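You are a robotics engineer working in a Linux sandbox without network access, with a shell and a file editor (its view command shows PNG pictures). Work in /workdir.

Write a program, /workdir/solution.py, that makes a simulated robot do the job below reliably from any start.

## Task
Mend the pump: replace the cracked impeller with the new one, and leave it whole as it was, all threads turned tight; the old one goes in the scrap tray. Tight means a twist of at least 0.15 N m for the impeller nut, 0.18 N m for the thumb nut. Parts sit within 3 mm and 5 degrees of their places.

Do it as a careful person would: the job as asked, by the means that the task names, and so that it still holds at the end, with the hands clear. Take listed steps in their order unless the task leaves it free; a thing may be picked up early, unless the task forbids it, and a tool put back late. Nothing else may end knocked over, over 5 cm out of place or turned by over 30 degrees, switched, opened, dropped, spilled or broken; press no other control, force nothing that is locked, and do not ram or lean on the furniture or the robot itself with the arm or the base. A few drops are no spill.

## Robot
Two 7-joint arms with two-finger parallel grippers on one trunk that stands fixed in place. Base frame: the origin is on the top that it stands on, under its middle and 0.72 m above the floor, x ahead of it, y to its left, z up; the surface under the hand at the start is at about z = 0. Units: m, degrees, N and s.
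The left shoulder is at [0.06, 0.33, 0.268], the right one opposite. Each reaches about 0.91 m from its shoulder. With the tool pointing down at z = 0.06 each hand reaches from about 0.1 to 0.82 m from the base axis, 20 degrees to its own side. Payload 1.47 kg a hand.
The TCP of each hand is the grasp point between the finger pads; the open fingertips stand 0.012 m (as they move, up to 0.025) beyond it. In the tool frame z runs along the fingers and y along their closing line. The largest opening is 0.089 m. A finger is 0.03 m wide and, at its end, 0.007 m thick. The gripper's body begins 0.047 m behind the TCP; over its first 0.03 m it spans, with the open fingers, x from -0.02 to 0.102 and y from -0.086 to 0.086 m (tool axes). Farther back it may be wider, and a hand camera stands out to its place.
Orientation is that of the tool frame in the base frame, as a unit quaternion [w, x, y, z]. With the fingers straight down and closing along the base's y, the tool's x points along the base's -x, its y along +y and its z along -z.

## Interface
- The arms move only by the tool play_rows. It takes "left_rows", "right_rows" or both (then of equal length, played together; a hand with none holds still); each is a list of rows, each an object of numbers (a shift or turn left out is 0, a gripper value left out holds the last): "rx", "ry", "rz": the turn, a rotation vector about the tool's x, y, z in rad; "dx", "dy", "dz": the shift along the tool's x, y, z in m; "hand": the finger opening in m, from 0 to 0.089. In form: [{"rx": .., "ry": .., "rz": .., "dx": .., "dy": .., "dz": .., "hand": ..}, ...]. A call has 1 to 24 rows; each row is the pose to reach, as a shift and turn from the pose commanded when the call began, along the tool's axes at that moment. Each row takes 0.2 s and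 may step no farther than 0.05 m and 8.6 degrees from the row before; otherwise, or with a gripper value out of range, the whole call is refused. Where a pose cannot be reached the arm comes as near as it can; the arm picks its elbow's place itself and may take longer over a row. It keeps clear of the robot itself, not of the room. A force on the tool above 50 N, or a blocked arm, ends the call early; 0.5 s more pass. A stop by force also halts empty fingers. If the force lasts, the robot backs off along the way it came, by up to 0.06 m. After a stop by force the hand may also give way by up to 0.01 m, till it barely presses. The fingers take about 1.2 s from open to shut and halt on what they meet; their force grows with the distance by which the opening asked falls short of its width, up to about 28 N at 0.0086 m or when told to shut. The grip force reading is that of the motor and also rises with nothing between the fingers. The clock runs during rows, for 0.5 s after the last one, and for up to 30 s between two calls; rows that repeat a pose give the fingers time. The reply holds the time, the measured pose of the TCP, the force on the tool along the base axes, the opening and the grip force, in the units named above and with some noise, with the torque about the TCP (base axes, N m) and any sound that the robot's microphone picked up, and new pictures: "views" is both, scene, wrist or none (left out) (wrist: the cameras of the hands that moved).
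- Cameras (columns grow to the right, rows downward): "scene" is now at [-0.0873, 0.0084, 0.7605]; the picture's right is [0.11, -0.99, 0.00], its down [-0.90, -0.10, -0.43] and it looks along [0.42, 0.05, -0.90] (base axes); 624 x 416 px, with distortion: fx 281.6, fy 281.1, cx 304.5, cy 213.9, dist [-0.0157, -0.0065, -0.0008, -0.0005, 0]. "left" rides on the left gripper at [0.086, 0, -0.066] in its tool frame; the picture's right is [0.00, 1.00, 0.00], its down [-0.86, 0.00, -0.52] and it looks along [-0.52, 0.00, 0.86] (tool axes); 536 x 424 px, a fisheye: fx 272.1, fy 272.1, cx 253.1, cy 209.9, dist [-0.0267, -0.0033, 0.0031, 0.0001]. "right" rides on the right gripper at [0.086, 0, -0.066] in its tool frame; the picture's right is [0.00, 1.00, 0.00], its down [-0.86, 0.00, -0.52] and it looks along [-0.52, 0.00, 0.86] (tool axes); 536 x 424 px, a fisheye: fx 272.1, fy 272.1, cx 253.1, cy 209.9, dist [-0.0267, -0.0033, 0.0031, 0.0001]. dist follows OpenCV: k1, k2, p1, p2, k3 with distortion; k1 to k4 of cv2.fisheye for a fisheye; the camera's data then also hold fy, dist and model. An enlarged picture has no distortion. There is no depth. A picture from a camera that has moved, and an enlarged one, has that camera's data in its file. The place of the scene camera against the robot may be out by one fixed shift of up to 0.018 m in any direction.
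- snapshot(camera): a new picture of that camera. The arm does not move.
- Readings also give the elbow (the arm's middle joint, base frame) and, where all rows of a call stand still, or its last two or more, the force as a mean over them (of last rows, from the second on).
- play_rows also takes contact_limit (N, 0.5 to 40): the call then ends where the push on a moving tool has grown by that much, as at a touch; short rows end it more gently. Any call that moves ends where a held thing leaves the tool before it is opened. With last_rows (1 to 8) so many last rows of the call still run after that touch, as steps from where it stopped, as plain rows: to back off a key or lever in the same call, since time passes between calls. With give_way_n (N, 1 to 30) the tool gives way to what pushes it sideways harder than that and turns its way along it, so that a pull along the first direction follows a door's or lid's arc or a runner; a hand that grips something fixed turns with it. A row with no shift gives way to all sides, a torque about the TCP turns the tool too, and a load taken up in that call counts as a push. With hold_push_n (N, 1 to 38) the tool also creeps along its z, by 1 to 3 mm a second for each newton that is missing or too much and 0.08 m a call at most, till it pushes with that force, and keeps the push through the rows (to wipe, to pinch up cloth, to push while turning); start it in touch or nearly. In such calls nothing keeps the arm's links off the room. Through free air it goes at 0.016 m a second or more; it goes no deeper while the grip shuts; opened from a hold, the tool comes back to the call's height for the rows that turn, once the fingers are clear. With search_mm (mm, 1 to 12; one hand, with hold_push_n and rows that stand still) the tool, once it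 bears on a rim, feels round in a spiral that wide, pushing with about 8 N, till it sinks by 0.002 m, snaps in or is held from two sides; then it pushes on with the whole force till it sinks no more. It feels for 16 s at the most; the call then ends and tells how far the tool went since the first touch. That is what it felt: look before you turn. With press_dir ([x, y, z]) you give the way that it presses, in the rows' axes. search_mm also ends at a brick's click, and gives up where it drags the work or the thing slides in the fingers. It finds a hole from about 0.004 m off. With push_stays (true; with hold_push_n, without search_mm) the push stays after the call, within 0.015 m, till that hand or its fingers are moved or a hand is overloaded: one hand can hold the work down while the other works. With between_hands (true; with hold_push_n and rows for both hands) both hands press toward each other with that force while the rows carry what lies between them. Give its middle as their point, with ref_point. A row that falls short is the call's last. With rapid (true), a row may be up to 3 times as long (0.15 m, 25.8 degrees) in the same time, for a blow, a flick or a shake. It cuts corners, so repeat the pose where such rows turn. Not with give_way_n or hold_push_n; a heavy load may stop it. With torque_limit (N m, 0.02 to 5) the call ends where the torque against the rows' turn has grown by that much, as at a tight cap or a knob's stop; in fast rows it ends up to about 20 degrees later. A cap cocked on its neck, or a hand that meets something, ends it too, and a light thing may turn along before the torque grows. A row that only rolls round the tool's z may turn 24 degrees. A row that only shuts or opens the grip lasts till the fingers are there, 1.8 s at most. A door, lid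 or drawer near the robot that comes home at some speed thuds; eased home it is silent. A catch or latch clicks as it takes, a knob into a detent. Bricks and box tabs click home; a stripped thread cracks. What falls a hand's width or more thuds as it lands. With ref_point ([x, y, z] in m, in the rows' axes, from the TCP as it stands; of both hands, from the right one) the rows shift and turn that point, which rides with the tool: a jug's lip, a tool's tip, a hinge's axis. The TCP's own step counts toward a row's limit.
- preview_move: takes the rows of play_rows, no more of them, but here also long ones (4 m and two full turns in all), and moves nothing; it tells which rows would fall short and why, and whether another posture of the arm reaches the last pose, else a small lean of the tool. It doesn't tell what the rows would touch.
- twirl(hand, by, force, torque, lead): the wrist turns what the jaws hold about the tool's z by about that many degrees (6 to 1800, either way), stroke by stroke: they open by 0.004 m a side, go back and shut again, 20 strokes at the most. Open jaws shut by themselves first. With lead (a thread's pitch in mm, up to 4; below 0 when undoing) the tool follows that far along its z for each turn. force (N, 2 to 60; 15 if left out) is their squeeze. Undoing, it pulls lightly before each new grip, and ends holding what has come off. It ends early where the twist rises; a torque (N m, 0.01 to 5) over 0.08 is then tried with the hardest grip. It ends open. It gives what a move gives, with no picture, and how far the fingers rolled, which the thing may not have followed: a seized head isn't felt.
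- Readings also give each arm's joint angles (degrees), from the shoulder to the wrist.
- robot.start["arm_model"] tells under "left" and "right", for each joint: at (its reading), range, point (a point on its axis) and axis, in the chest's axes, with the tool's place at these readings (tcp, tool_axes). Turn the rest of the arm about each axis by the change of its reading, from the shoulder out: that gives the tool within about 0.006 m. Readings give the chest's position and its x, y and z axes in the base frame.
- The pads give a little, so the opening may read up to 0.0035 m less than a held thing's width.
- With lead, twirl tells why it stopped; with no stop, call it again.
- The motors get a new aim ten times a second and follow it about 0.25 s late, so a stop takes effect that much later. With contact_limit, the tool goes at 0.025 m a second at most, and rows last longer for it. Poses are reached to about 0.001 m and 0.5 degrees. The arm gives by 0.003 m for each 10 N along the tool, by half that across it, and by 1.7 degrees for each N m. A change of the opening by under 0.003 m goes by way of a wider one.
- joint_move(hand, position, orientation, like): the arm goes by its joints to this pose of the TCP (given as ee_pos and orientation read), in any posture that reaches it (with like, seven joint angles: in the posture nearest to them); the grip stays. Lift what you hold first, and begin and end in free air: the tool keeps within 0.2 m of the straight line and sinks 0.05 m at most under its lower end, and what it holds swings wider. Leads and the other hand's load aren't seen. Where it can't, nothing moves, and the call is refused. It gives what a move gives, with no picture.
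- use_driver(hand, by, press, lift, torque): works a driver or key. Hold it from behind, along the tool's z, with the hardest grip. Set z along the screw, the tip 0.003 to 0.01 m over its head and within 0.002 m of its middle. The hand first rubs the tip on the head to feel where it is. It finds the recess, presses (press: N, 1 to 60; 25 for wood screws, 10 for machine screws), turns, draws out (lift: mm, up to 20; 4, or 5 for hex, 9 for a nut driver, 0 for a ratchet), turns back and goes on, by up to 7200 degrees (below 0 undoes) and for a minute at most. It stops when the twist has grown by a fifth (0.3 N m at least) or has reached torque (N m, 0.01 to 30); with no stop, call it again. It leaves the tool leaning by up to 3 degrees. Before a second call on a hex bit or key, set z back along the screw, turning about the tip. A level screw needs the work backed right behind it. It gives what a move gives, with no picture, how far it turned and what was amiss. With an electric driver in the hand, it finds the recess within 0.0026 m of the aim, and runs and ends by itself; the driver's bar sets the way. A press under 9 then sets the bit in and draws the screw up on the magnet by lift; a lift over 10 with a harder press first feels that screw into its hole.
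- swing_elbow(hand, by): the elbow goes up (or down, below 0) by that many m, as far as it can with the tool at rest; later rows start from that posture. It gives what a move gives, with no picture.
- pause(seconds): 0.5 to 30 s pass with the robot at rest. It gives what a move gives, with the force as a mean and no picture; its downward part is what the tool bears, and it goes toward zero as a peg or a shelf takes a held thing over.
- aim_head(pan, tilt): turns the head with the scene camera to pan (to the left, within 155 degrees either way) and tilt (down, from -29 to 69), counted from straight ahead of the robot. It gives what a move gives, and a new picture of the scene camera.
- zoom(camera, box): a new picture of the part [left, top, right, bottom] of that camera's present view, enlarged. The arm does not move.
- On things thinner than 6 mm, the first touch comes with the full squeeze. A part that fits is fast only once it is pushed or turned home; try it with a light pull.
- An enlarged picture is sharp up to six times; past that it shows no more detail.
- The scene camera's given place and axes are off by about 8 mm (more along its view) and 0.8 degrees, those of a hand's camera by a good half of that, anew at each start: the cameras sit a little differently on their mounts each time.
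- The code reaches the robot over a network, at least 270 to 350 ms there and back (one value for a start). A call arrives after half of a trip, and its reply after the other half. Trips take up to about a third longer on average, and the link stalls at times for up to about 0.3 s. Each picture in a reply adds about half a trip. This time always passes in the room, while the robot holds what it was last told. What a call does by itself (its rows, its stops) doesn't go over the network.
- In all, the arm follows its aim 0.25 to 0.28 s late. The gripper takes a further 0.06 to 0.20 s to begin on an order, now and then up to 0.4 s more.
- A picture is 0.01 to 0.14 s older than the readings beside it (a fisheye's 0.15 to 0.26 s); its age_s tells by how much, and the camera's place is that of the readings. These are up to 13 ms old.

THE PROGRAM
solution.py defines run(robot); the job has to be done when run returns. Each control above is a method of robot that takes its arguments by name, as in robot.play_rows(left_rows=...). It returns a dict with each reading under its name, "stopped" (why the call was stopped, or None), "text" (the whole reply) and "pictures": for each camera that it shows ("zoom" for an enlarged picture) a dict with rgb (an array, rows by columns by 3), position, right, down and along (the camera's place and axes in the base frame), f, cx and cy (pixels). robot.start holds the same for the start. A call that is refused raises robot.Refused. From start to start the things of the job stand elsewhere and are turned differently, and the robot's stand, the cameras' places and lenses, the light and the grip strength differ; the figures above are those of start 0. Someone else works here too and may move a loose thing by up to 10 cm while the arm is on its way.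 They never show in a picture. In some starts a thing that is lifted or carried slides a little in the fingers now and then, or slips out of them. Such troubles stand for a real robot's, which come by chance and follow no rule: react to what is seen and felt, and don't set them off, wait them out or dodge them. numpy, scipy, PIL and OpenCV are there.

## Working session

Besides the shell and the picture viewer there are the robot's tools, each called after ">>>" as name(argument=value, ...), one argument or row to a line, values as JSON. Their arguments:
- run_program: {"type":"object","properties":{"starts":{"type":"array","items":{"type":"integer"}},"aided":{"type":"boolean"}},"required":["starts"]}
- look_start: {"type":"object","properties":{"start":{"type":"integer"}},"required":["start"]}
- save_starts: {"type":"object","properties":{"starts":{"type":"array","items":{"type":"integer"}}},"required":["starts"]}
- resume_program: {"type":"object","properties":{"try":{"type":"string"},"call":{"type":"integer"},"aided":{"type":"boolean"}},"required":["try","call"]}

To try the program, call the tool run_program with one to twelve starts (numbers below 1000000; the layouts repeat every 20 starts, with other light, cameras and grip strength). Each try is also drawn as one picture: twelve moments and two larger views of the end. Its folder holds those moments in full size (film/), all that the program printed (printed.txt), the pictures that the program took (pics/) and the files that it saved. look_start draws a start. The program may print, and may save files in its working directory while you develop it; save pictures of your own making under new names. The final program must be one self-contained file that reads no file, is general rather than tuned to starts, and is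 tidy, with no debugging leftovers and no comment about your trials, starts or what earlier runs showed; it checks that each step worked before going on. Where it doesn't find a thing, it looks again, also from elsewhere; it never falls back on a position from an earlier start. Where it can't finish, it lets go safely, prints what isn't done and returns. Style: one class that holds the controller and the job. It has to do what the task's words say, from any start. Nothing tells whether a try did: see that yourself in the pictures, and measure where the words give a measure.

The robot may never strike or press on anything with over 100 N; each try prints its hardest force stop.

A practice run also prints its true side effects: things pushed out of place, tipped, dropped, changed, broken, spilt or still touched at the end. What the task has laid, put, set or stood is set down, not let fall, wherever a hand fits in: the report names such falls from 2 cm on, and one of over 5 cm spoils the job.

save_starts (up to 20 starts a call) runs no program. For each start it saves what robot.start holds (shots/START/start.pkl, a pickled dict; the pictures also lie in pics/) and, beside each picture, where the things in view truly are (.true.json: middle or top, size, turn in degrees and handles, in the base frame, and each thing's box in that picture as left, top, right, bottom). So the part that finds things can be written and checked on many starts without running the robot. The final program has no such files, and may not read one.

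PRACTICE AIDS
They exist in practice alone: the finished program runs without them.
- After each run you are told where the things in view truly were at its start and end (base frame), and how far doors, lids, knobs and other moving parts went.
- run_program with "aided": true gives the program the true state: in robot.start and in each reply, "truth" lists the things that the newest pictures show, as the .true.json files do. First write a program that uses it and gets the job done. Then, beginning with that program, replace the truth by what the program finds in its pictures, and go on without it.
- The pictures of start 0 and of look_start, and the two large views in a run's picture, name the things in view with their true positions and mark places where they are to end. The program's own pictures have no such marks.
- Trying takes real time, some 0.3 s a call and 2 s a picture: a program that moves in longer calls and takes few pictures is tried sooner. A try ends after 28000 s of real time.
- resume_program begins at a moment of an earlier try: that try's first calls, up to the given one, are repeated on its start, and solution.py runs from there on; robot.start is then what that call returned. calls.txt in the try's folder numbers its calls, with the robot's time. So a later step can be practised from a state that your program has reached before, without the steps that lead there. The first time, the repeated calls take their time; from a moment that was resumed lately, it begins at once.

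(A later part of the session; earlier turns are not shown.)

```bash
cd /workdir && sed -n 800,1060p src/d_class.py
```

```text
        """Get the part into this hand; where only the other hand gets at it, that one passes it by way of the bench."""
        for _ in range(2):
            if self.held:
                self.lay_down(shared=self.hand != hand)
            if part.where in ("pump", "loose"):
                self.take_off(part, hand)
            else:
                self.visit(part, hand)
                self.grasp(part)
                self.take(part)
            if self.hand == hand:
                return
        raise RuntimeError(f"the {hand} hand cannot get at the {part.name}")

    def tight_grip(self, tcp, heading, tilt):
        """The pose about the tcp at which the hand fits in best, turned to the heading if there is one, and its room."""
        yaws = self.wrist_yaw(tcp) + np.arange(-WRIST_LIMIT, WRIST_LIMIT + 1, 3)
        poses = np.array([[*(tcp[:2] + shift * unit(yaw)), tcp[2] + rise, yaw]
                          for yaw in yaws for shift in np.linspace(-0.009, 0.009, 5) for rise in (0, 0.006)])
        rooms = self.clearance(poses, tilt)
        for spot in self.bad_spots:
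            rooms -= 0.006 * (np.abs(poses - spot) < [0.006, 0.006, 0.01, 8]).all(1)
        aside = 0 if heading is None else np.abs(wrap(poses[:, 3] - heading))
        best = np.argmax(np.minimum(rooms, 0.006) + 0.01 * np.minimum(rooms, 0.03) - 1e-5 * aside
                         - 5e-5 * np.minimum(aside, 180 - aside) - 0.3 * np.linalg.norm(poses[:, :3] - tcp, axis=1))
        return poses[best], rooms[best]

    def rescue(self, part, foot, axes):
        """Pick up a part that lies askew or on the pump, and set it on the bench as upright as the wrist can."""
        lean, heading = np.degrees(np.arccos(axes[2, 2].clip(-1, 1))), heading_of(axes[:, 2])
        hold, opening = part.depth - 0.016, part.width + 0.018
        if part.shape == "impeller" and lean > 60:
            hold, opening = 0.0095, WIDEST
        elif part is self.guard:
            hold += 0.011 * np.sin(np.radians(lean))
        tcp = foot + hold * axes[:, 2] + [0, 0, 0.016 if opening < WIDEST else 0.005]
        tcp[2] = max(tcp[2], 0.028 + PUMP_TOP * (tcp[2] > PUMP_TOP + 0.015))
        for _ in self.hands_for(tcp, self.worker):
            self.map_obstacles(part)
            grips = [(*self.tight_grip(tcp, heading if 15 < lean < 165 else None, tilt), tilt) for tilt in (0, LEAN_AWAY)]
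            pose, room, tilt = max(grips, key=lambda grip: min(grip[1], 0))
            if room > -0.025 and self.travel_over(pose + [0, 0, 0.03 + part.extent, 0]):
                break
        else:
            raise RuntimeError(f"the {part.name} lies where no hand fits in")
        part.pose = np.array([*foot, heading if lean > 15 else heading_of(axes[:, 0])])
        self.bad_spots.append(pose)
        self.move(tilt=tilt)
        self.grasp(part, pose[:3], opening)
        self.bad_spots.pop()
        part.askew = lean > 15 or tilt != 0
        self.draw_out(part)
        self.take(part)
        righting = (lean >= 165 or (lean > 30 and abs(wrap(pose[3] - heading)) < 30)) and self.hand == self.worker
        self.lay_down(self.hand != self.worker, np.minimum(lean, TILTS) if righting else [0])

    def free_spot(self, shared, tilt):
        """The best pose at which to set the held part on the bench, and its merit; a shared spot is one for both arms."""
        part, places = self.held, GRID[::4, ::4, :2].reshape(-1, 2)
        own, other = (np.linalg.norm(places - self.base * [1, side], axis=1) for side in (1, -1))
        places = places[(places[:, 0] > (0.05 if tilt else 0.15)) & (own > (0.23 if tilt else 0.27)) & (own < 0.6)
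                        & (other > 0.27) & (other < (0.62 if shared else 2))]
        z = 0.08 + part.extent if tilt else part.depth
        poses = np.array([[*place, z, self.wrist_yaw(place) + side * turn]
                          for place in places for turn in range(60 if tilt else 0, 151, 15) for side in (1, -1)
                          if tilt or not part.askew or abs(wrap(side * turn + part.turn)) < 130])
        rooms = self.clearance(poses, tilt)
        costs = 1e-5 * np.abs(poses[:, 3] - self.yaw) + 0.08 * np.linalg.norm(poses[:, :2] - self.aim[:2], axis=1)
        if tilt:
            wrists = poses[:, :2] - WRIST_ABOVE * unit(tilt)[1] * unit(poses[:, 3]).T
            rooms[np.abs(np.linalg.norm(wrists - self.base, axis=1) - 0.42) > 0.16] = -1
            costs += 0.1 * np.maximum(0.08 - wrists[:, 0], 0) + 0.0015 * (TILTS[0] - tilt)
        elif part.askew:
            # The next grip has to be along the part's axis.
            rooms = np.minimum(rooms, self.clearance(poses + [0, 0, 0, part.turn]))
        if shared:
            partner = self.helper if self.hand == self.worker else self.worker
            rooms = np.minimum(rooms, self.clearance(poses, hand=partner) - 0.008)
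        on_the_way = np.linspace([*self.aim, self.yaw], poses * [1, 1, 0, 1] + [0, 0, self.aim[2], 0], 6)[1:]
        costs += 0.02 * (np.min([self.clearance(stops) for stops in on_the_way], 0) < -0.02)
        for spot in self.bad_spots:
            costs += 0.03 * (np.linalg.norm(poses[:, :2] - spot[:2], axis=1) < 0.05)
        merits = np.interp(rooms, (0.003, 0.015, 0.025, 0.045), (0, 0.035, 0.045, 0.049), left=-np.inf) - costs
        return poses[merits.argmax()], merits.max()

    def lay_down(self, shared=False, tilts=(0,)):
        """Set the held part on a free spot, with the hand at one of these tilts."""
        self.map_obstacles()
        spot, merit, tilt = max(((*self.free_spot(shared, tilt), tilt) for tilt in tilts), key=lambda way: way[1])
        if merit == -np.inf:
            raise RuntimeError("there is no free spot on the bench")
        self.bad_spots.append(spot)
        self.travel(spot + [0, 0, 0 if tilt else 0.04, 0])
        self.move(tilt=tilt)
        self.set_down(spot[:2], 0)
        self.bad_spots.pop()

    def set_down(self, place, floor):
        part = self.held
        self.move([*(place - self.aim[:2]), 0])
        if not self.lower(floor + 0.015, 4) or self.tcp[2] > floor + part.depth + (0.035 if part.askew else 0.01):
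            self.bare[np.linalg.norm(GRID[..., :2] - place, axis=-1) < 0.03] = False
            raise RuntimeError(f"the {part.name} did not come down on a free surface")
        part.where, part.pose = "unsure" if part.askew else "bench", np.array([*place, floor, self.yaw + part.turn])
        self.lift(0.06, grip=min(self.gap + 0.018, WIDEST))
        if part.askew:
            self.back_off()
            return
        pose = self.locate(part, part.pose, 0.012, 20)
        if pose is None:
            raise RuntimeError(f"the {part.name} is not seen standing where it was set down")
        part.pose = pose

    def over_seat(self, part, hand):
        """Bring a hand, this one if it can, over the part's place on the pump, with a held part the right way round."""
        next(self.hands_for(part.seat, hand), None)
        self.map_obstacles()
        z = 0.18 + part.depth if self.held else 0.22
        if hasattr(part, "pitch"):
            yaws = part.stroke[1:] if self.held else None
        elif self.held:
            yaws = part.seat[3] - part.turn + np.arange(0, 360, part.period)
            if part is not self.guard:
                yaws = yaws[np.abs(wrap(yaws - self.guard.seat[3], 180)) < 62]
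        else:
            yaws = self.guard.seat[3] + np.array([0, 180])
        self.travel([*part.seat[:2], z, self.roomiest_yaw(part.seat, z, yaws)[0]])

    def take_off(self, part, hand):
        self.over_seat(part, hand)
        if hasattr(part, "pitch"):
            self.unscrew(part)
        else:
            self.grasp(part)
            part.where = "loose"
            self.draw_out(part)
        self.take(part)

    def give_way(self, force):
        """Shift the hand sideways to where the force pushes it."""
        self.move([*np.clip(force[:2] * 0.00015, -0.0015, 0.0015), 0])

    def line_up(self, part):
        """See how the held part sits in the fingers, and bring it just over its seat, the right way round."""
        self.over_seat(part, self.hand)
        guess = np.array([*(self.tcp - [0, 0, part.depth]), self.yaw + part.turn])
        traced = self.trace(part, guess, 0.006, 15) or self.trace(part, guess, 0.002, 15)
        # The fingers centre the part between them; it can only be off along their width.
        offset = (traced[2][:2] - self.tcp[:2]) @ unit(self.yaw) if traced else np.inf
        if abs(offset) > 0.005:
            raise RuntimeError(f"the {part.name} sits badly in the fingers")
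        place = part.seat[:2] - offset * unit(self.yaw)
        turn = 0 if hasattr(part, "pitch") else wrap(part.seat[3] - traced[2][3], 60)
        self.move([*place, part.seat[2] + part.depth + part.entry + 0.018] - self.aim, turn, turn_pace=8)

    def slide_on(self, part):
        """Lower the impeller on to its shaft, or the guard on to its studs, and let go once it is home."""
        self.line_up(part)
        home, rest = part.seat[2] + part.depth, self.force
        for wiggle in (0, 0, 3, -6, 3, 0):
            self.lower(home - 0.005, 8, 0.004)
            part.pose = np.array([*part.seat[:2], self.tcp[2] - part.depth, part.seat[3]])
            if self.tcp[2] < home + 0.002:
                break
            self.lift(-0.0015)
            force = self.feel() - rest
            self.lift(0.0045)
            self.give_way(force)
            self.move(turn=wiggle * (0.3 if part is self.guard else 1))
        else:
            raise RuntimeError(f"the {part.name} does not go home")
        part.where = "loose"

    # Threads

    def on_thread(self, rest):
        """Whether a light pull on the gripped nut is resisted."""
        for rise in (0.003, 0.002, 0.002):
            self.lift(rise)
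            if self.force[2] - rest[2] < -4:
                return True
        return False

    def unscrew(self, nut):
        """Undo a nut stroke by stroke; ends gripping it, free of its thread."""
        low, high = nut.stroke = self.turn_range(nut.seat[2] + nut.depth)
        rest = self.feel()
        self.move(turn=low - self.yaw)
        self.grasp(nut)
        nut.where = "loose"
        for _ in range(int(MOST_TURNS * 360 / (high - low))):
            rise = nut.pitch * (high - low) / 360
            self.move((0, 0, rise), high - low, grip=0)
            nut.pose[2] += rise
            if abs(self.gap - nut.width) > 0.004:
                nut.where = "lost"
                raise RuntimeError(f"the {nut.name} is no longer between the fingers")
            if nut.pose[2] > nut.seat[2] + nut.entry / 2 and not self.on_thread(rest):
                return
            self.move((0, 0, nut.pose[2] + nut.depth - self.aim[2]), low - high, grip=nut.width + 0.012)
        raise RuntimeError(f"the {nut.name} does not come off")

    def feel_in(self):
        """Press the held nut on the end of its thread and feel round till it drops over it."""
        reply = self.command("play_rows", **{self.hand + "_rows": [{"dz": 0}] * 3}, hold_push_n=8, search_mm=3)
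        self.note_stop()
        self.check_hold(reply["stopped"])

    def start_thread(self, nut):
        """Set the held nut on its thread and turn it till a light pull no longer takes it off."""
        self.line_up(nut)
        (low, high), rest, axis = nut.stroke, self.force, nut.seat[:2]
        entry = nut.seat[2] + nut.depth + nut.entry
        for tries in range(4):
            self.move(turn=high - self.yaw, about=axis)
            if not self.lower(entry - 0.008, 6, 0.003):
                raise RuntimeError(f"the {nut.name} did not meet its thread")
            if tries or self.tcp[2] > entry + 0.0015:
                self.feel_in()
            fall = 0.001 + nut.pitch * (high - low) / 360
            self.move((0, 0, -fall), low - self.yaw, about=axis, torque_limit=0.1)
            nut.pose = np.array([*axis, self.tcp[2] - nut.depth, 0])
            if self.on_thread(rest):
                nut.where = "loose"
                return
        raise RuntimeError(f"the {nut.name} does not start on its thread")

    def screw_on(self, nut):
        """Start the held nut on its thread, run it down and turn it tight."""
        self.start_thread(nut)
        low, high = nut.stroke
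        self.move(grip=nut.width + 0.012)
        self.swing_to(np.array([*nut.seat[:2], nut.pose[2] + nut.depth, self.yaw]))
        for _ in range(int(MOST_TURNS * 360 / (high - low))):
            z = max(nut.pose[2], nut.seat[2]) + nut.depth
            self.move((0, 0, z - self.aim[2]), high - self.yaw, grip=nut.width + 0.012)
            fall = min(nut.pitch * (high - low) / 360, z - nut.depth - nut.seat[2])
            stopped = self.move((0, 0, -fall), low - high, grip=nut.width - 0.004, torque_limit=SEATED_TWIST)
            left = nut.pose[2] - nut.seat[2] - nut.pitch * (high - self.yaw) / 360
            nut.pose[2] = nut.seat[2] + max(left, -0.002)
            if left < (0.003 if stopped else -0.002) and self.tighten(nut):
                return
        raise RuntimeError(f"the {nut.name} does not come tight")

    def tighten(self, nut):
        """Turn the nut slowly with the hardest grip; then tell whether, gripped anew, it withstands its twist."""
        low, high = nut.stroke
        for twist, turn in ((MOST_TWIST, 60), (nut.twist, 45)):
            self.move(grip=nut.width + 0.012)
            self.swing_to(np.array([*nut.seat[:2], nut.seat[2] + nut.depth, (low + high + turn) / 2]))
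            withstood = self.move(turn=-turn, grip=0, turn_pace=3, torque_limit=twist)
        return withstood


def run(robot):
    PumpRepair(robot).run()
```

```bash
cd /workdir && cat t17.py; cat src/_exp1.py; cat ed.py lf.sh tr.sh t8.py; ls runs | tail -30; nproc
```

```text
from stub import *
import glob,json
from PIL import Image
np.set_printoptions(precision=3,suppress=True,linewidth=200)
def last(r): return sorted(glob.glob('runs/%s/state*'%r),key=lambda f:int(f.split('_')[-1][:-4]))[-1]
def pic(r,n):
    c=json.load(open(f'runs/{r}/pics/{n}.json')); c['rgb']=np.array(Image.open(f'runs/{r}/pics/{n}.png').convert('RGB')); c['position']=np.array(c['position']); return c
def wide(P,r,n):
    cam=n.split('_')[1]; P.reading['right_elbow']=[.06,-.33,.55]; P.reading['left_elbow']=[.06,.33,.55]
    return P.wide_view({'pictures':{cam:pic(r,n)}},cam)
if __name__=='__main__':
    P=load(last('019_start114'),S.PumpRepair); n=P.thumb_nuts[0]; P.map_obstacles(n)
    for h in ('right','left'):
        P.hand=h
        for t in (0,-18,-28):
            P.map_obstacles(n); pose,room=P.tight_grip(np.array([.088,-.042,.028]),None,t); P.map_obstacles(); g=pose+[0,0,.048,0]; g[2]=P.free_height(g,.008); print(h,t,pose,room,g[2],P.clearance(g))
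    P=load(last('019_start115'),S.PumpRepair); P.map_obstacles(); T=[]
    for k in ('296','301','305','219'):
        v=wide(P,'019_start115',k+'_right'); print(k,[p.place for p in S.patches(v,'orange',.025,.135)],v['tone'][150,255],v['tone'][215,205]); T.append(S.coloured(v['tone'],'orange')*255)
    cv2.imwrite('pics/m.png',np.hstack(T).astype(np.uint8)[::2,::2])
class Exp(Dev):
    def run(self):
        self.attempt("a", self.survey, ()); self.attempt("b", self.calibrate, ())
        rng = np.random.default_rng(int(self.robot.start['pictures']['scene']['rgb'].sum()))
        self.move(grip=0.028)
        self.map_obstacles()
        places = GRID[::4, ::4, :2].reshape(-1, 2)
        own = np.linalg.norm(places - self.base, axis=1)
        places = places[(places[:, 0] > .05) & (own > .23) & (own < .6)]
        poses = np.array([[*p, .098, self.wrist_yaw(p) + s * t] for p in places for t in range(60, 151, 15) for s in (1, -1)])
        poses = poses[self.clearance(poses, 70) > .012]
        w = np.linalg.norm(poses[:, :2] - .2316 * unit(poses[:, 3]).T - self.base, axis=1)
        out = []
        for i, lo in enumerate((.22, .24, .26, .28, .30, .32, .35, .4, .22, .25)):
            c = poses[(w > lo) & (w < lo + .025)]
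            if not len(c): continue
            p = c[rng.integers(len(c))]
            rec = dict(pose=p, base=self.base, hand=self.hand, swing=i >= 8, log=[])
            def note(t): rec['log'].append((t, self.reading[self.hand + '_elbow'], self.reading[self.hand + '_joint angles']))
            try:
                self.travel(p); note('start')
                if i >= 8:
                    for k in range(2):
                        self.move(tilt=35); note('tilt'); self.command('swing_elbow', hand=self.hand, by=.05); note('swing')
                else:
                    self.move(tilt=70); note('tilt')
                self.lower(.03, 4); note('low')
                self.lift(.06); self.back_off(); note('back')
            except (RuntimeError, LookupError) as e:
                print('Trouble', e); note('trouble'); self.back_off()
            out.append(rec); pickle.dump(out, open('exp.pkl', 'wb'))
Dev0 = Dev
def run(robot):
    sys.stdout = open('log.txt', 'w', buffering=1)
    try: Exp(robot).run()
    except Exception: print(traceback.format_exc())
import re
class Ed:
    def __init__(s,f='src/d_class.py'): s.f=f; s.t=open(f).read()
    def span(s,name):
        m=re.search(r'^( *)def %s\('%name,s.t,re.M); assert m,name
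        e=re.compile(r'\n\n+(?= {0,%d}\S)'%len(m.group(1))).search(s.t,m.end())
        return m.start(), (e.start()+1 if e else len(s.t))
    def put(s,name,text):
        a,b=s.span(name); text=text.strip('\n')
        s.t=s.t[:a]+(text+'\n'+s.t[b:] if text else s.t[b:].lstrip('\n'))
    def rep(s,a,b,n=1):
        assert s.t.count(a)==n,(a,s.t.count(a)); s.t=s.t.replace(a,b)
    def save(s): open(s.f,'w').write(s.t)
# usage: lf.sh run from to [width] : compact log
bash lg.sh $1 $2 $3 400 | sed -E 's/\((left|right) hand\): the force on the tool changed.*//; s/stopped in row/stop/; s/ Tz [-0-9.]+//; s/\[hardest press.*//; s/\((left|right) hand\)//' | grep -v hands_for | cut -c1-${4:-140}; echo
# usage: tr.sh NNN : troubles of each try
for d in runs/$1_*; do echo "== $d"; awk '/^\[[0-9]+\]/{n=$1;t=$2} /^Trouble/{sub(/Trouble in /,""); if ($0!=last) print n,t,$0; last=$0} /hardest press/{match($0,/hardest press[^]]*/); print "   PRESS",n,substr($0,RSTART,100)}' $d/log.txt | cut -c1-${2:-170}; done
import pickle,sys,cv2,numpy as np
from types import SimpleNamespace as N
import solution as S
def lies(d):
    for shape,vs,foot,axes,q,truth in pickle.load(open('runs/%s/lies.pkl'%d,'rb')):
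        seen=[]
        for v,c in vs:
            v['rgb']=cv2.imdecode(v['jpg'],1); seen.append(N(view=v,contour=c,pixel=S.centroid(c[:,None])))
        yield shape,seen,foot,axes,q,truth
if __name__=='__main__':
    L=list(lies(sys.argv[1])); rows=[]
    for i in sys.argv[2:]:
        shape,seen,*_=L[int(i)]; row=[]
        for p in seen:
            r=int(np.ptp(p.contour,axis=0).max()*.75); im=cv2.getRectSubPix(p.view['rgb'],(2*r,2*r),tuple(map(float,p.pixel))); im=cv2.resize(im,(240,240),interpolation=cv2.INTER_CUBIC)
            cv2.polylines(im,[np.int32((p.contour-p.pixel)*120/r+120)],True,(255,0,255)); row.append(im)
        rows.append(np.hstack(row+[np.zeros((240,240,3),np.uint8)]*(4-len(row))))
    cv2.imwrite('pics/m.png',np.vstack(rows)[...,::-1])
017_start0
017_start1
017_start10
017_start12
017_start13
017_start15
017_start17
017_start18
017_start3
017_start4
017_start7
017_start8
018_start10
018_start13
018_start19
018_start23
018_start3
018_start4
019_start100
019_start102
019_start105
019_start106
019_start109
019_start111
019_start114
019_start115
019_start116
019_start117
019_start118
019_start119
2
```

```bash
cd /workdir; cat t15.py; python3 t15.py 019; python3 t15.py 017
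```

```text
# slip events: where the hand was, where the part was next seen
import re,glob,sys
for d in sorted(sum([glob.glob('runs/%s_*'%a) for a in sys.argv[1:]],[])):
    L=open(d+'/log.txt').read().split('\n'); lifts=sum('back_off<take' in l or ('lift<back_off' in l and i and ('grasp<pick_up' in L[i-1] or 'draw_out' in L[i-1] or 'on_thread' in L[i-1])) for i,l in enumerate(L)); print(d[5:],'lifts',lifts)
    for i,l in enumerate(L):
        if l.startswith('Trouble') and 'no longer' in l:
            P=[(m.group(1),m.group(2),m.group(3)) for m in (re.search(r'^\[\d+\] (\d+) (\S+) .*?[lr] \[([^\]]*)\] yaw',x) for x in L[max(i-4,0):i]) if m and 'feel' not in m.group(2)]
            nx=next((x for x in L[i:i+80] if 'LIE' in x),''); m=re.search(r'foot \[(.*?)\] lean (\d+)',nx)
            f=lambda s:','.join('%d'%float(v) for v in s.split())
            print('    ',l.split("'")[1][:24].ljust(24),' -> '.join(f(p[2]) for p in P[-2:]),P[-1][1][:9],'| lands',m and f(m.group(1)),m and m.group(2))
019_start100 lifts 10
019_start102 lifts 11
019_start105 lifts 10
019_start106 lifts 14
     take off the far thumb n 433,161,156 -> 401,149,157 joint_mov | lands 526,225,16 180
019_start109 lifts 11
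019_start111 lifts 8
     take off the impeller nu 239,112,207 -> 239,-30,177 joint_mov | lands 307,24,1 1
     fit the guard            339,-150,113 -> 340,-149,224 joint_mov | lands 359,68,75 154
019_start114 lifts 9
     fit the near thumb nut   218,-109,177 -> 200,-77,186 joint_mov | lands 88,-42,20 180
019_start115 lifts 16
019_start116 lifts 11
019_start117 lifts 3
019_start118 lifts 11
019_start119 lifts 10
017_start0 lifts 16
     fit the near thumb nut   222,-69,47 -> 221,-69,157 joint_mov | lands 242,-112,19 180
     fit the near thumb nut   280,-171,58 -> 280,-170,58 move<lift | lands 285,-173,19 180
017_start1 lifts 12
017_start10 lifts 11
     fit the impeller nut     420,68,177 -> 284,177,201 joint_mov | lands 393,106,0 0
017_start12 lifts 14
     take off the guard       240,113,196 -> 241,112,278 move<lift | lands 240,113,73 0
     fit the far thumb nut    359,-27,157 -> 311,115,196 joint_mov | lands 518,375,-17 55
017_start13 lifts 10
017_start15 lifts 12
     take off the guard       220,-205,197 -> 220,-205,197 move<lift | lands 218,-206,72 0
017_start17 lifts 11
017_start18 lifts 10
017_start3 lifts 10
017_start4 lifts 10
017_start7 lifts 10
017_start8 lifts 11
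```

```bash
cd /workdir && cat > t18.py <<'E'
import re,glob,sys,numpy as np,collections
D=collections.defaultdict(list)
for d in sorted(sum([glob.glob('runs/%s_*'%a) for a in sys.argv[1:]],[])):
    L=open(d+'/log.txt').read().split('\n')
    for i,l in enumerate(L):
        m=re.match(r'\s+FIT \d+ (.*?) at \[(.*?)\] d \[(.*?)\] \[(.*?)\] q (\S+)',l)
        if m:
            prev=next(x for x in L[i::-1] if x.startswith('['))
            at,dd,a=(np.array(m.group(k).split(),float) for k in (2,3,4))
            if 'calibrate' in prev: continue
            kind='hand' if 'line_up' in prev else 'pump' if at[2]>50 else 'bench'
            D[m.group(1),kind].append((dd[2],np.hypot(*a[1:]),float(m.group(5)),d[5:],prev.split()[0]))
for k in sorted(D):
    v=np.array([x[:3] for x in D[k]]); ok=v[:,2]>.45
    print(k,len(v),'dz',np.percentile(v[ok,0],[0,2,50,98,100]).round(1),'lean',np.percentile(v[ok,1],[50,98,100]).round(1),'q',np.percentile(v[:,2],[0,2,10,50]).round(2))
    print('     odd',[(x[0],round(x[1],1),*x[2:]) for x in D[k] if abs(x[0])>2.5 or x[1]>6 or x[2]<.5][:7])
E
python3 t18.py 017 019; python3 t17.py; cat stub.py; ls runs/019_start115 | grep -v state_ | head -20
```

```text
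('cap nut', 'bench') 51 dz [-1.  -1.   0.4  1.8  2. ] lean [2.8 3.6 3.6] q [0.02 0.61 0.69 0.78]
     odd [(np.float64(3.6), np.float64(2.9), 0.02, '019_start102', '[214]')]
('cap nut', 'hand') 23 dz [-0.4 -0.4  0.7  3.   3. ] lean [4.6 5.5 5.5] q [0.71 0.72 0.75 0.82]
     odd [(np.float64(2.9), np.float64(5.4), 0.77, '017_start4', '[214]'), (np.float64(3.0), np.float64(5.5), 0.82, '017_start8', '[212]')]
('cap nut', 'pump') 58 dz [-0.3  0.2  1.9  3.4  3.6] lean [1.6 2.3 2.4] q [0.74 0.77 0.81 0.87]
     odd [(np.float64(2.8), np.float64(1.4), 0.85, '017_start1', '[129]'), (np.float64(2.6), np.float64(1.3), 0.85, '019_start102', '[128]'), (np.float64(3.1), np.float64(0.9), 0.87, '019_start117', '[166]'), (np.float64(3.4), np.float64(0.7), 0.87, '019_start117', '[167]'), (np.float64(3.3), np.float64(0.8), 0.89, '019_start117', '[168]'), (np.float64(3.3), np.float64(0.9), 0.89, '019_start117', '[169]'), (np.float64(3.1), np.float64(0.8), 0.89, '019_start117', '[170]')]
('guard', 'bench') 56 dz [-0.1  0.   0.9  1.7  1.7] lean [1.2 1.6 1.7] q [0.62 0.62 0.7  0.75]
     odd []
('guard', 'hand') 26 dz [-3.6 -3.6 -0.2  1.2  1.2] lean [0.5 1.  1.2] q [0.29 0.32 0.57 0.64]
     odd [(np.float64(-0.9), np.float64(1.9), 0.29, '017_start1', '[259]'), (np.float64(0.2), np.float64(1.3), 0.34, '017_start1', '[277]'), (np.float64(-3.6), np.float64(0.6), 0.61, '019_start116', '[261]'), (np.float64(-3.5), np.float64(0.4), 0.59, '019_start116', '[262]')]
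('guard', 'pump') 45 dz [-0.6 -0.2  0.6  1.3  1.5] lean [1.  1.6 1.8] q [0.52 0.53 0.54 0.58]
     odd []
('impeller', 'bench') 117 dz [-8.6 -7.1 -0.1  6.5  9.6] lean [0.8 1.2 1.6] q [0.06 0.13 0.8  0.87]
     odd [(np.float64(2.7), np.float64(5.1), 0.16, '017_start0', '[198]'), (np.float64(4.7), np.float64(0.2), 0.87, '017_start1', '[186]'), (np.float64(-7.6), np.float64(0.6), 0.89, '017_start10', '[191]'), (np.float64(-2.8), np.float64(0.9), 0.84, '017_start12', '[206]'), (np.float64(-3.9), np.float64(1.1), 0.91, '017_start13', '[207]'), (np.float64(-6.2), np.float64(7.6), 0.17, '017_start15', '[243]'), (np.float64(2.7), np.float64(0.9), 0.88, '017_start17', '[223]')]
('impeller', 'hand') 23 dz [-1.4 -1.4  0.3  2.1  2.3] lean [1.1 2.7 2.7] q [0.49 0.51 0.56 0.61]
     odd [(np.float64(1.2), np.float64(0.6), 0.49, '017_start0', '[220]')]
('impeller', 'pump') 45 dz [-1.5 -1.2  0.1  1.8  2.2] lean [0.5 0.9 1. ] q [0.75 0.77 0.79 0.83]
     odd []
('thumb nut', 'bench') 91 dz [-1.1 -1.   0.1  1.2  1.5] lean [0.9 1.6 1.7] q [0.72 0.85 0.89 0.93]
     odd []
('thumb nut', 'hand') 40 dz [-1.8 -1.5 -0.2  0.9  1.5] lean [0.6 1.1 1.2] q [0.78 0.79 0.82 0.87]
     odd []
('thumb nut', 'pump') 88 dz [-0.8 -0.6  0.5  1.4  1.7] lean [1.4 2.  2.1] q [0.86 0.87 0.88 0.91]
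     odd []
right 0 [  0.09   -0.051   0.034 -77.553] -0.01201550528407097 0.122 [0.01]
right -18 [  0.086  -0.046   0.028 249.447] -0.0060000004991889 0.106 [-0.002]
right -28 [  0.086  -0.046   0.034 249.447] -0.0060000004991889 0.10200000000000001 [-0.002]
left 0 [   0.085   -0.051    0.028 -106.696] -0.012046502977609633 0.106 [0.002]
left -18 [   0.087   -0.046    0.028 -103.696] -0.0020154998451471333 0.106 [0.001]
left -28 [   0.086   -0.051    0.028 -103.696] -0.0010000003352761272 0.106 [0.004]
296 [] [-0.226  0.567 -0.32 ] [-0.795  0.176 -0.351]
301 [array([ 0.47 , -0.492,  0.025])] [-0.545  0.741 -0.696] [-0.574  0.19  -0.367]
305 [array([ 0.495, -0.484,  0.025])] [-0.435  0.547 -0.344] [-0.834  0.185 -0.361]
219 [array([ 0.478, -0.48 ,  0.025])] [-0.168  0.568 -0.324] [-0.111  0.114  0.01 ]
import pickle, numpy as np, cv2, time, sys
import solution as S
from scipy.spatial.transform import Rotation as R
class Stub:
    class Refused(Exception): pass
    def __init__(s):
        s.start=pickle.load(open('shots/0/start.pkl','rb')); s.r=dict(s.start); s.r['text']=''; s.floor=.027; s.w=.025
    def set(s,h,p,A): s.r[h+'_ee_pos']=list(p); s.r[h+'_orientation']=list(np.roll(R.from_matrix(A).as_quat(),1))
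    def joint_move(s,hand,position,orientation,like): s.r[hand+'_ee_pos']=position; s.r[hand+'_orientation']=orientation; s.r['stopped']=None; return dict(s.r)
    def pause(s,**k): return dict(s.r,stopped=None)
    def preview_move(s,**k): return dict(text='every row is in reach',stopped=None)
    def play_rows(s,left_rows=None,right_rows=None,**k):
        h='left' if left_rows else 'right'; rows=left_rows or right_rows; assert len(rows)<=24,len(rows)
        p=np.array(s.r[h+'_ee_pos']); A=R.from_quat(np.roll(s.r[h+'_orientation'],-1)).as_matrix(); s.r['stopped']=None
        for r in rows:
            if 'hand' in r: assert 0<=r['hand']<=.089; s.r[h+'_finger_gap']=max(r['hand'],s.w)
        r=rows[-1]; q=p+A@[r.get(x,0) for x in('dx','dy','dz')]
        if q[2]<s.floor and 'contact_limit' in k: q[2]=s.floor; s.r['stopped']='touch'
        if k.get('torque_limit',0)>.2: s.r['stopped']='torque measured'
        s.set(h,q,A@R.from_rotvec([r.get(x,0) for x in('rx','ry','rz')]).as_matrix()); return dict(s.r)
def load(f,cls=None):
    rb=Stub(); P=(cls or S.Dev)(rb); st=pickle.load(open(f,'rb'))
    for k in ('hand','worker','helper','raised','aim','yaw','mounts','bare'): setattr(P,k,st[k])
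    for a,b in zip(P.things,st['things']): a.where,a.pose,a.seat=b.where,b.pose,b.seat; a.turn=getattr(b,'turn',0); a.stroke=getattr(b,'stroke',None)
    P.hand=P.hand or P.worker; rb.set(P.hand,P.aim,S.tool_frame(P.yaw)); P.reading.update(rb.r); return P
def mapimg(P):
    h=sum((r==0)*1. for r in P.room); return cv2.applyColorMap((h/h.max()*255).astype(np.uint8)[::-1,::-1],2)
if __name__=='__main__':
    P=load('runs/014_start0/state_313.pkl'); P.cap_nut.where='lost'; t=time.time()
    P.map_obstacles(); print('map',time.time()-t); cv2.imwrite('pics/map.png',mapimg(P))
    P.rescue(P.cap_nut,np.array([.259,-.094,.0125]),S.turned([-90,0,0])); print(time.time()-t)
    P.cap_nut.where='bench'; P.locate=lambda p,g,*a: np.array(g,float); P.trace=lambda p,g,*a:(0,0,np.array(g,float)); P.cap_nut.stroke=[-74,226]; P.on_thread=lambda r: True
    P.pick_up(P.cap_nut,P.worker); P.robot.floor=.144; P.screw_on(P.cap_nut)
    F = pickle.load(open('runs/014_start3/fits.pkl','rb'))
    for i in (3,4,14,23,26,29):
        v,shape,guess,a,k,pose,share=F[i]; v['rgb']=cv2.imdecode(v['jpg'],1); S.fit_outline(v,shape,guess,*a)
    import json
    from PIL import Image
    seen={}
    for n in ('378','406','413','421'):
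        c=json.load(open(f'runs/014_start0/pics/{n}_right.json')); c['rgb']=np.array(Image.open(f'runs/014_start0/pics/{n}_right.png').convert('RGB')); c['position']=np.array(c['position'])
        P.reading['right_elbow']=[.06,-.33,.55]; P.reading['left_elbow']=[.06,.33,.55]
        v=P.wide_view({'pictures':{'right':c}},'right'); P.cap_nut.pose=np.array([.25,-.08,0,0])
        for p in P.things[:-1]:
            cs=P.candidates(v,p)
            if cs: seen.setdefault(p.name,(p,[]))[1].append(cs[0])
    for p,s in seen.values():
        if len(s)>1: t=time.time(); print(p.name,p.pose*1000); S.fit_solid(s,p.shape,[0]); print(time.time()-t)
    c=json.load(open('runs/014_start0/pics/390_scene.json')); v=dict(c); v['position']=np.array(c['position']); v['axes']=np.column_stack([c['right'],c['down'],c['along']])
    print(1000*(S.on_plane(v,[(251.7,57.5),(355.8,139.2)],.265)-S.on_plane(v,[(230,143.3),(310,221.7)],0)))
calls.txt
cwd.txt
film
film.png
fits.pkl
lies.pkl
log.txt
map_031.png
map_684.png
pics
printed.txt
solution.py
```

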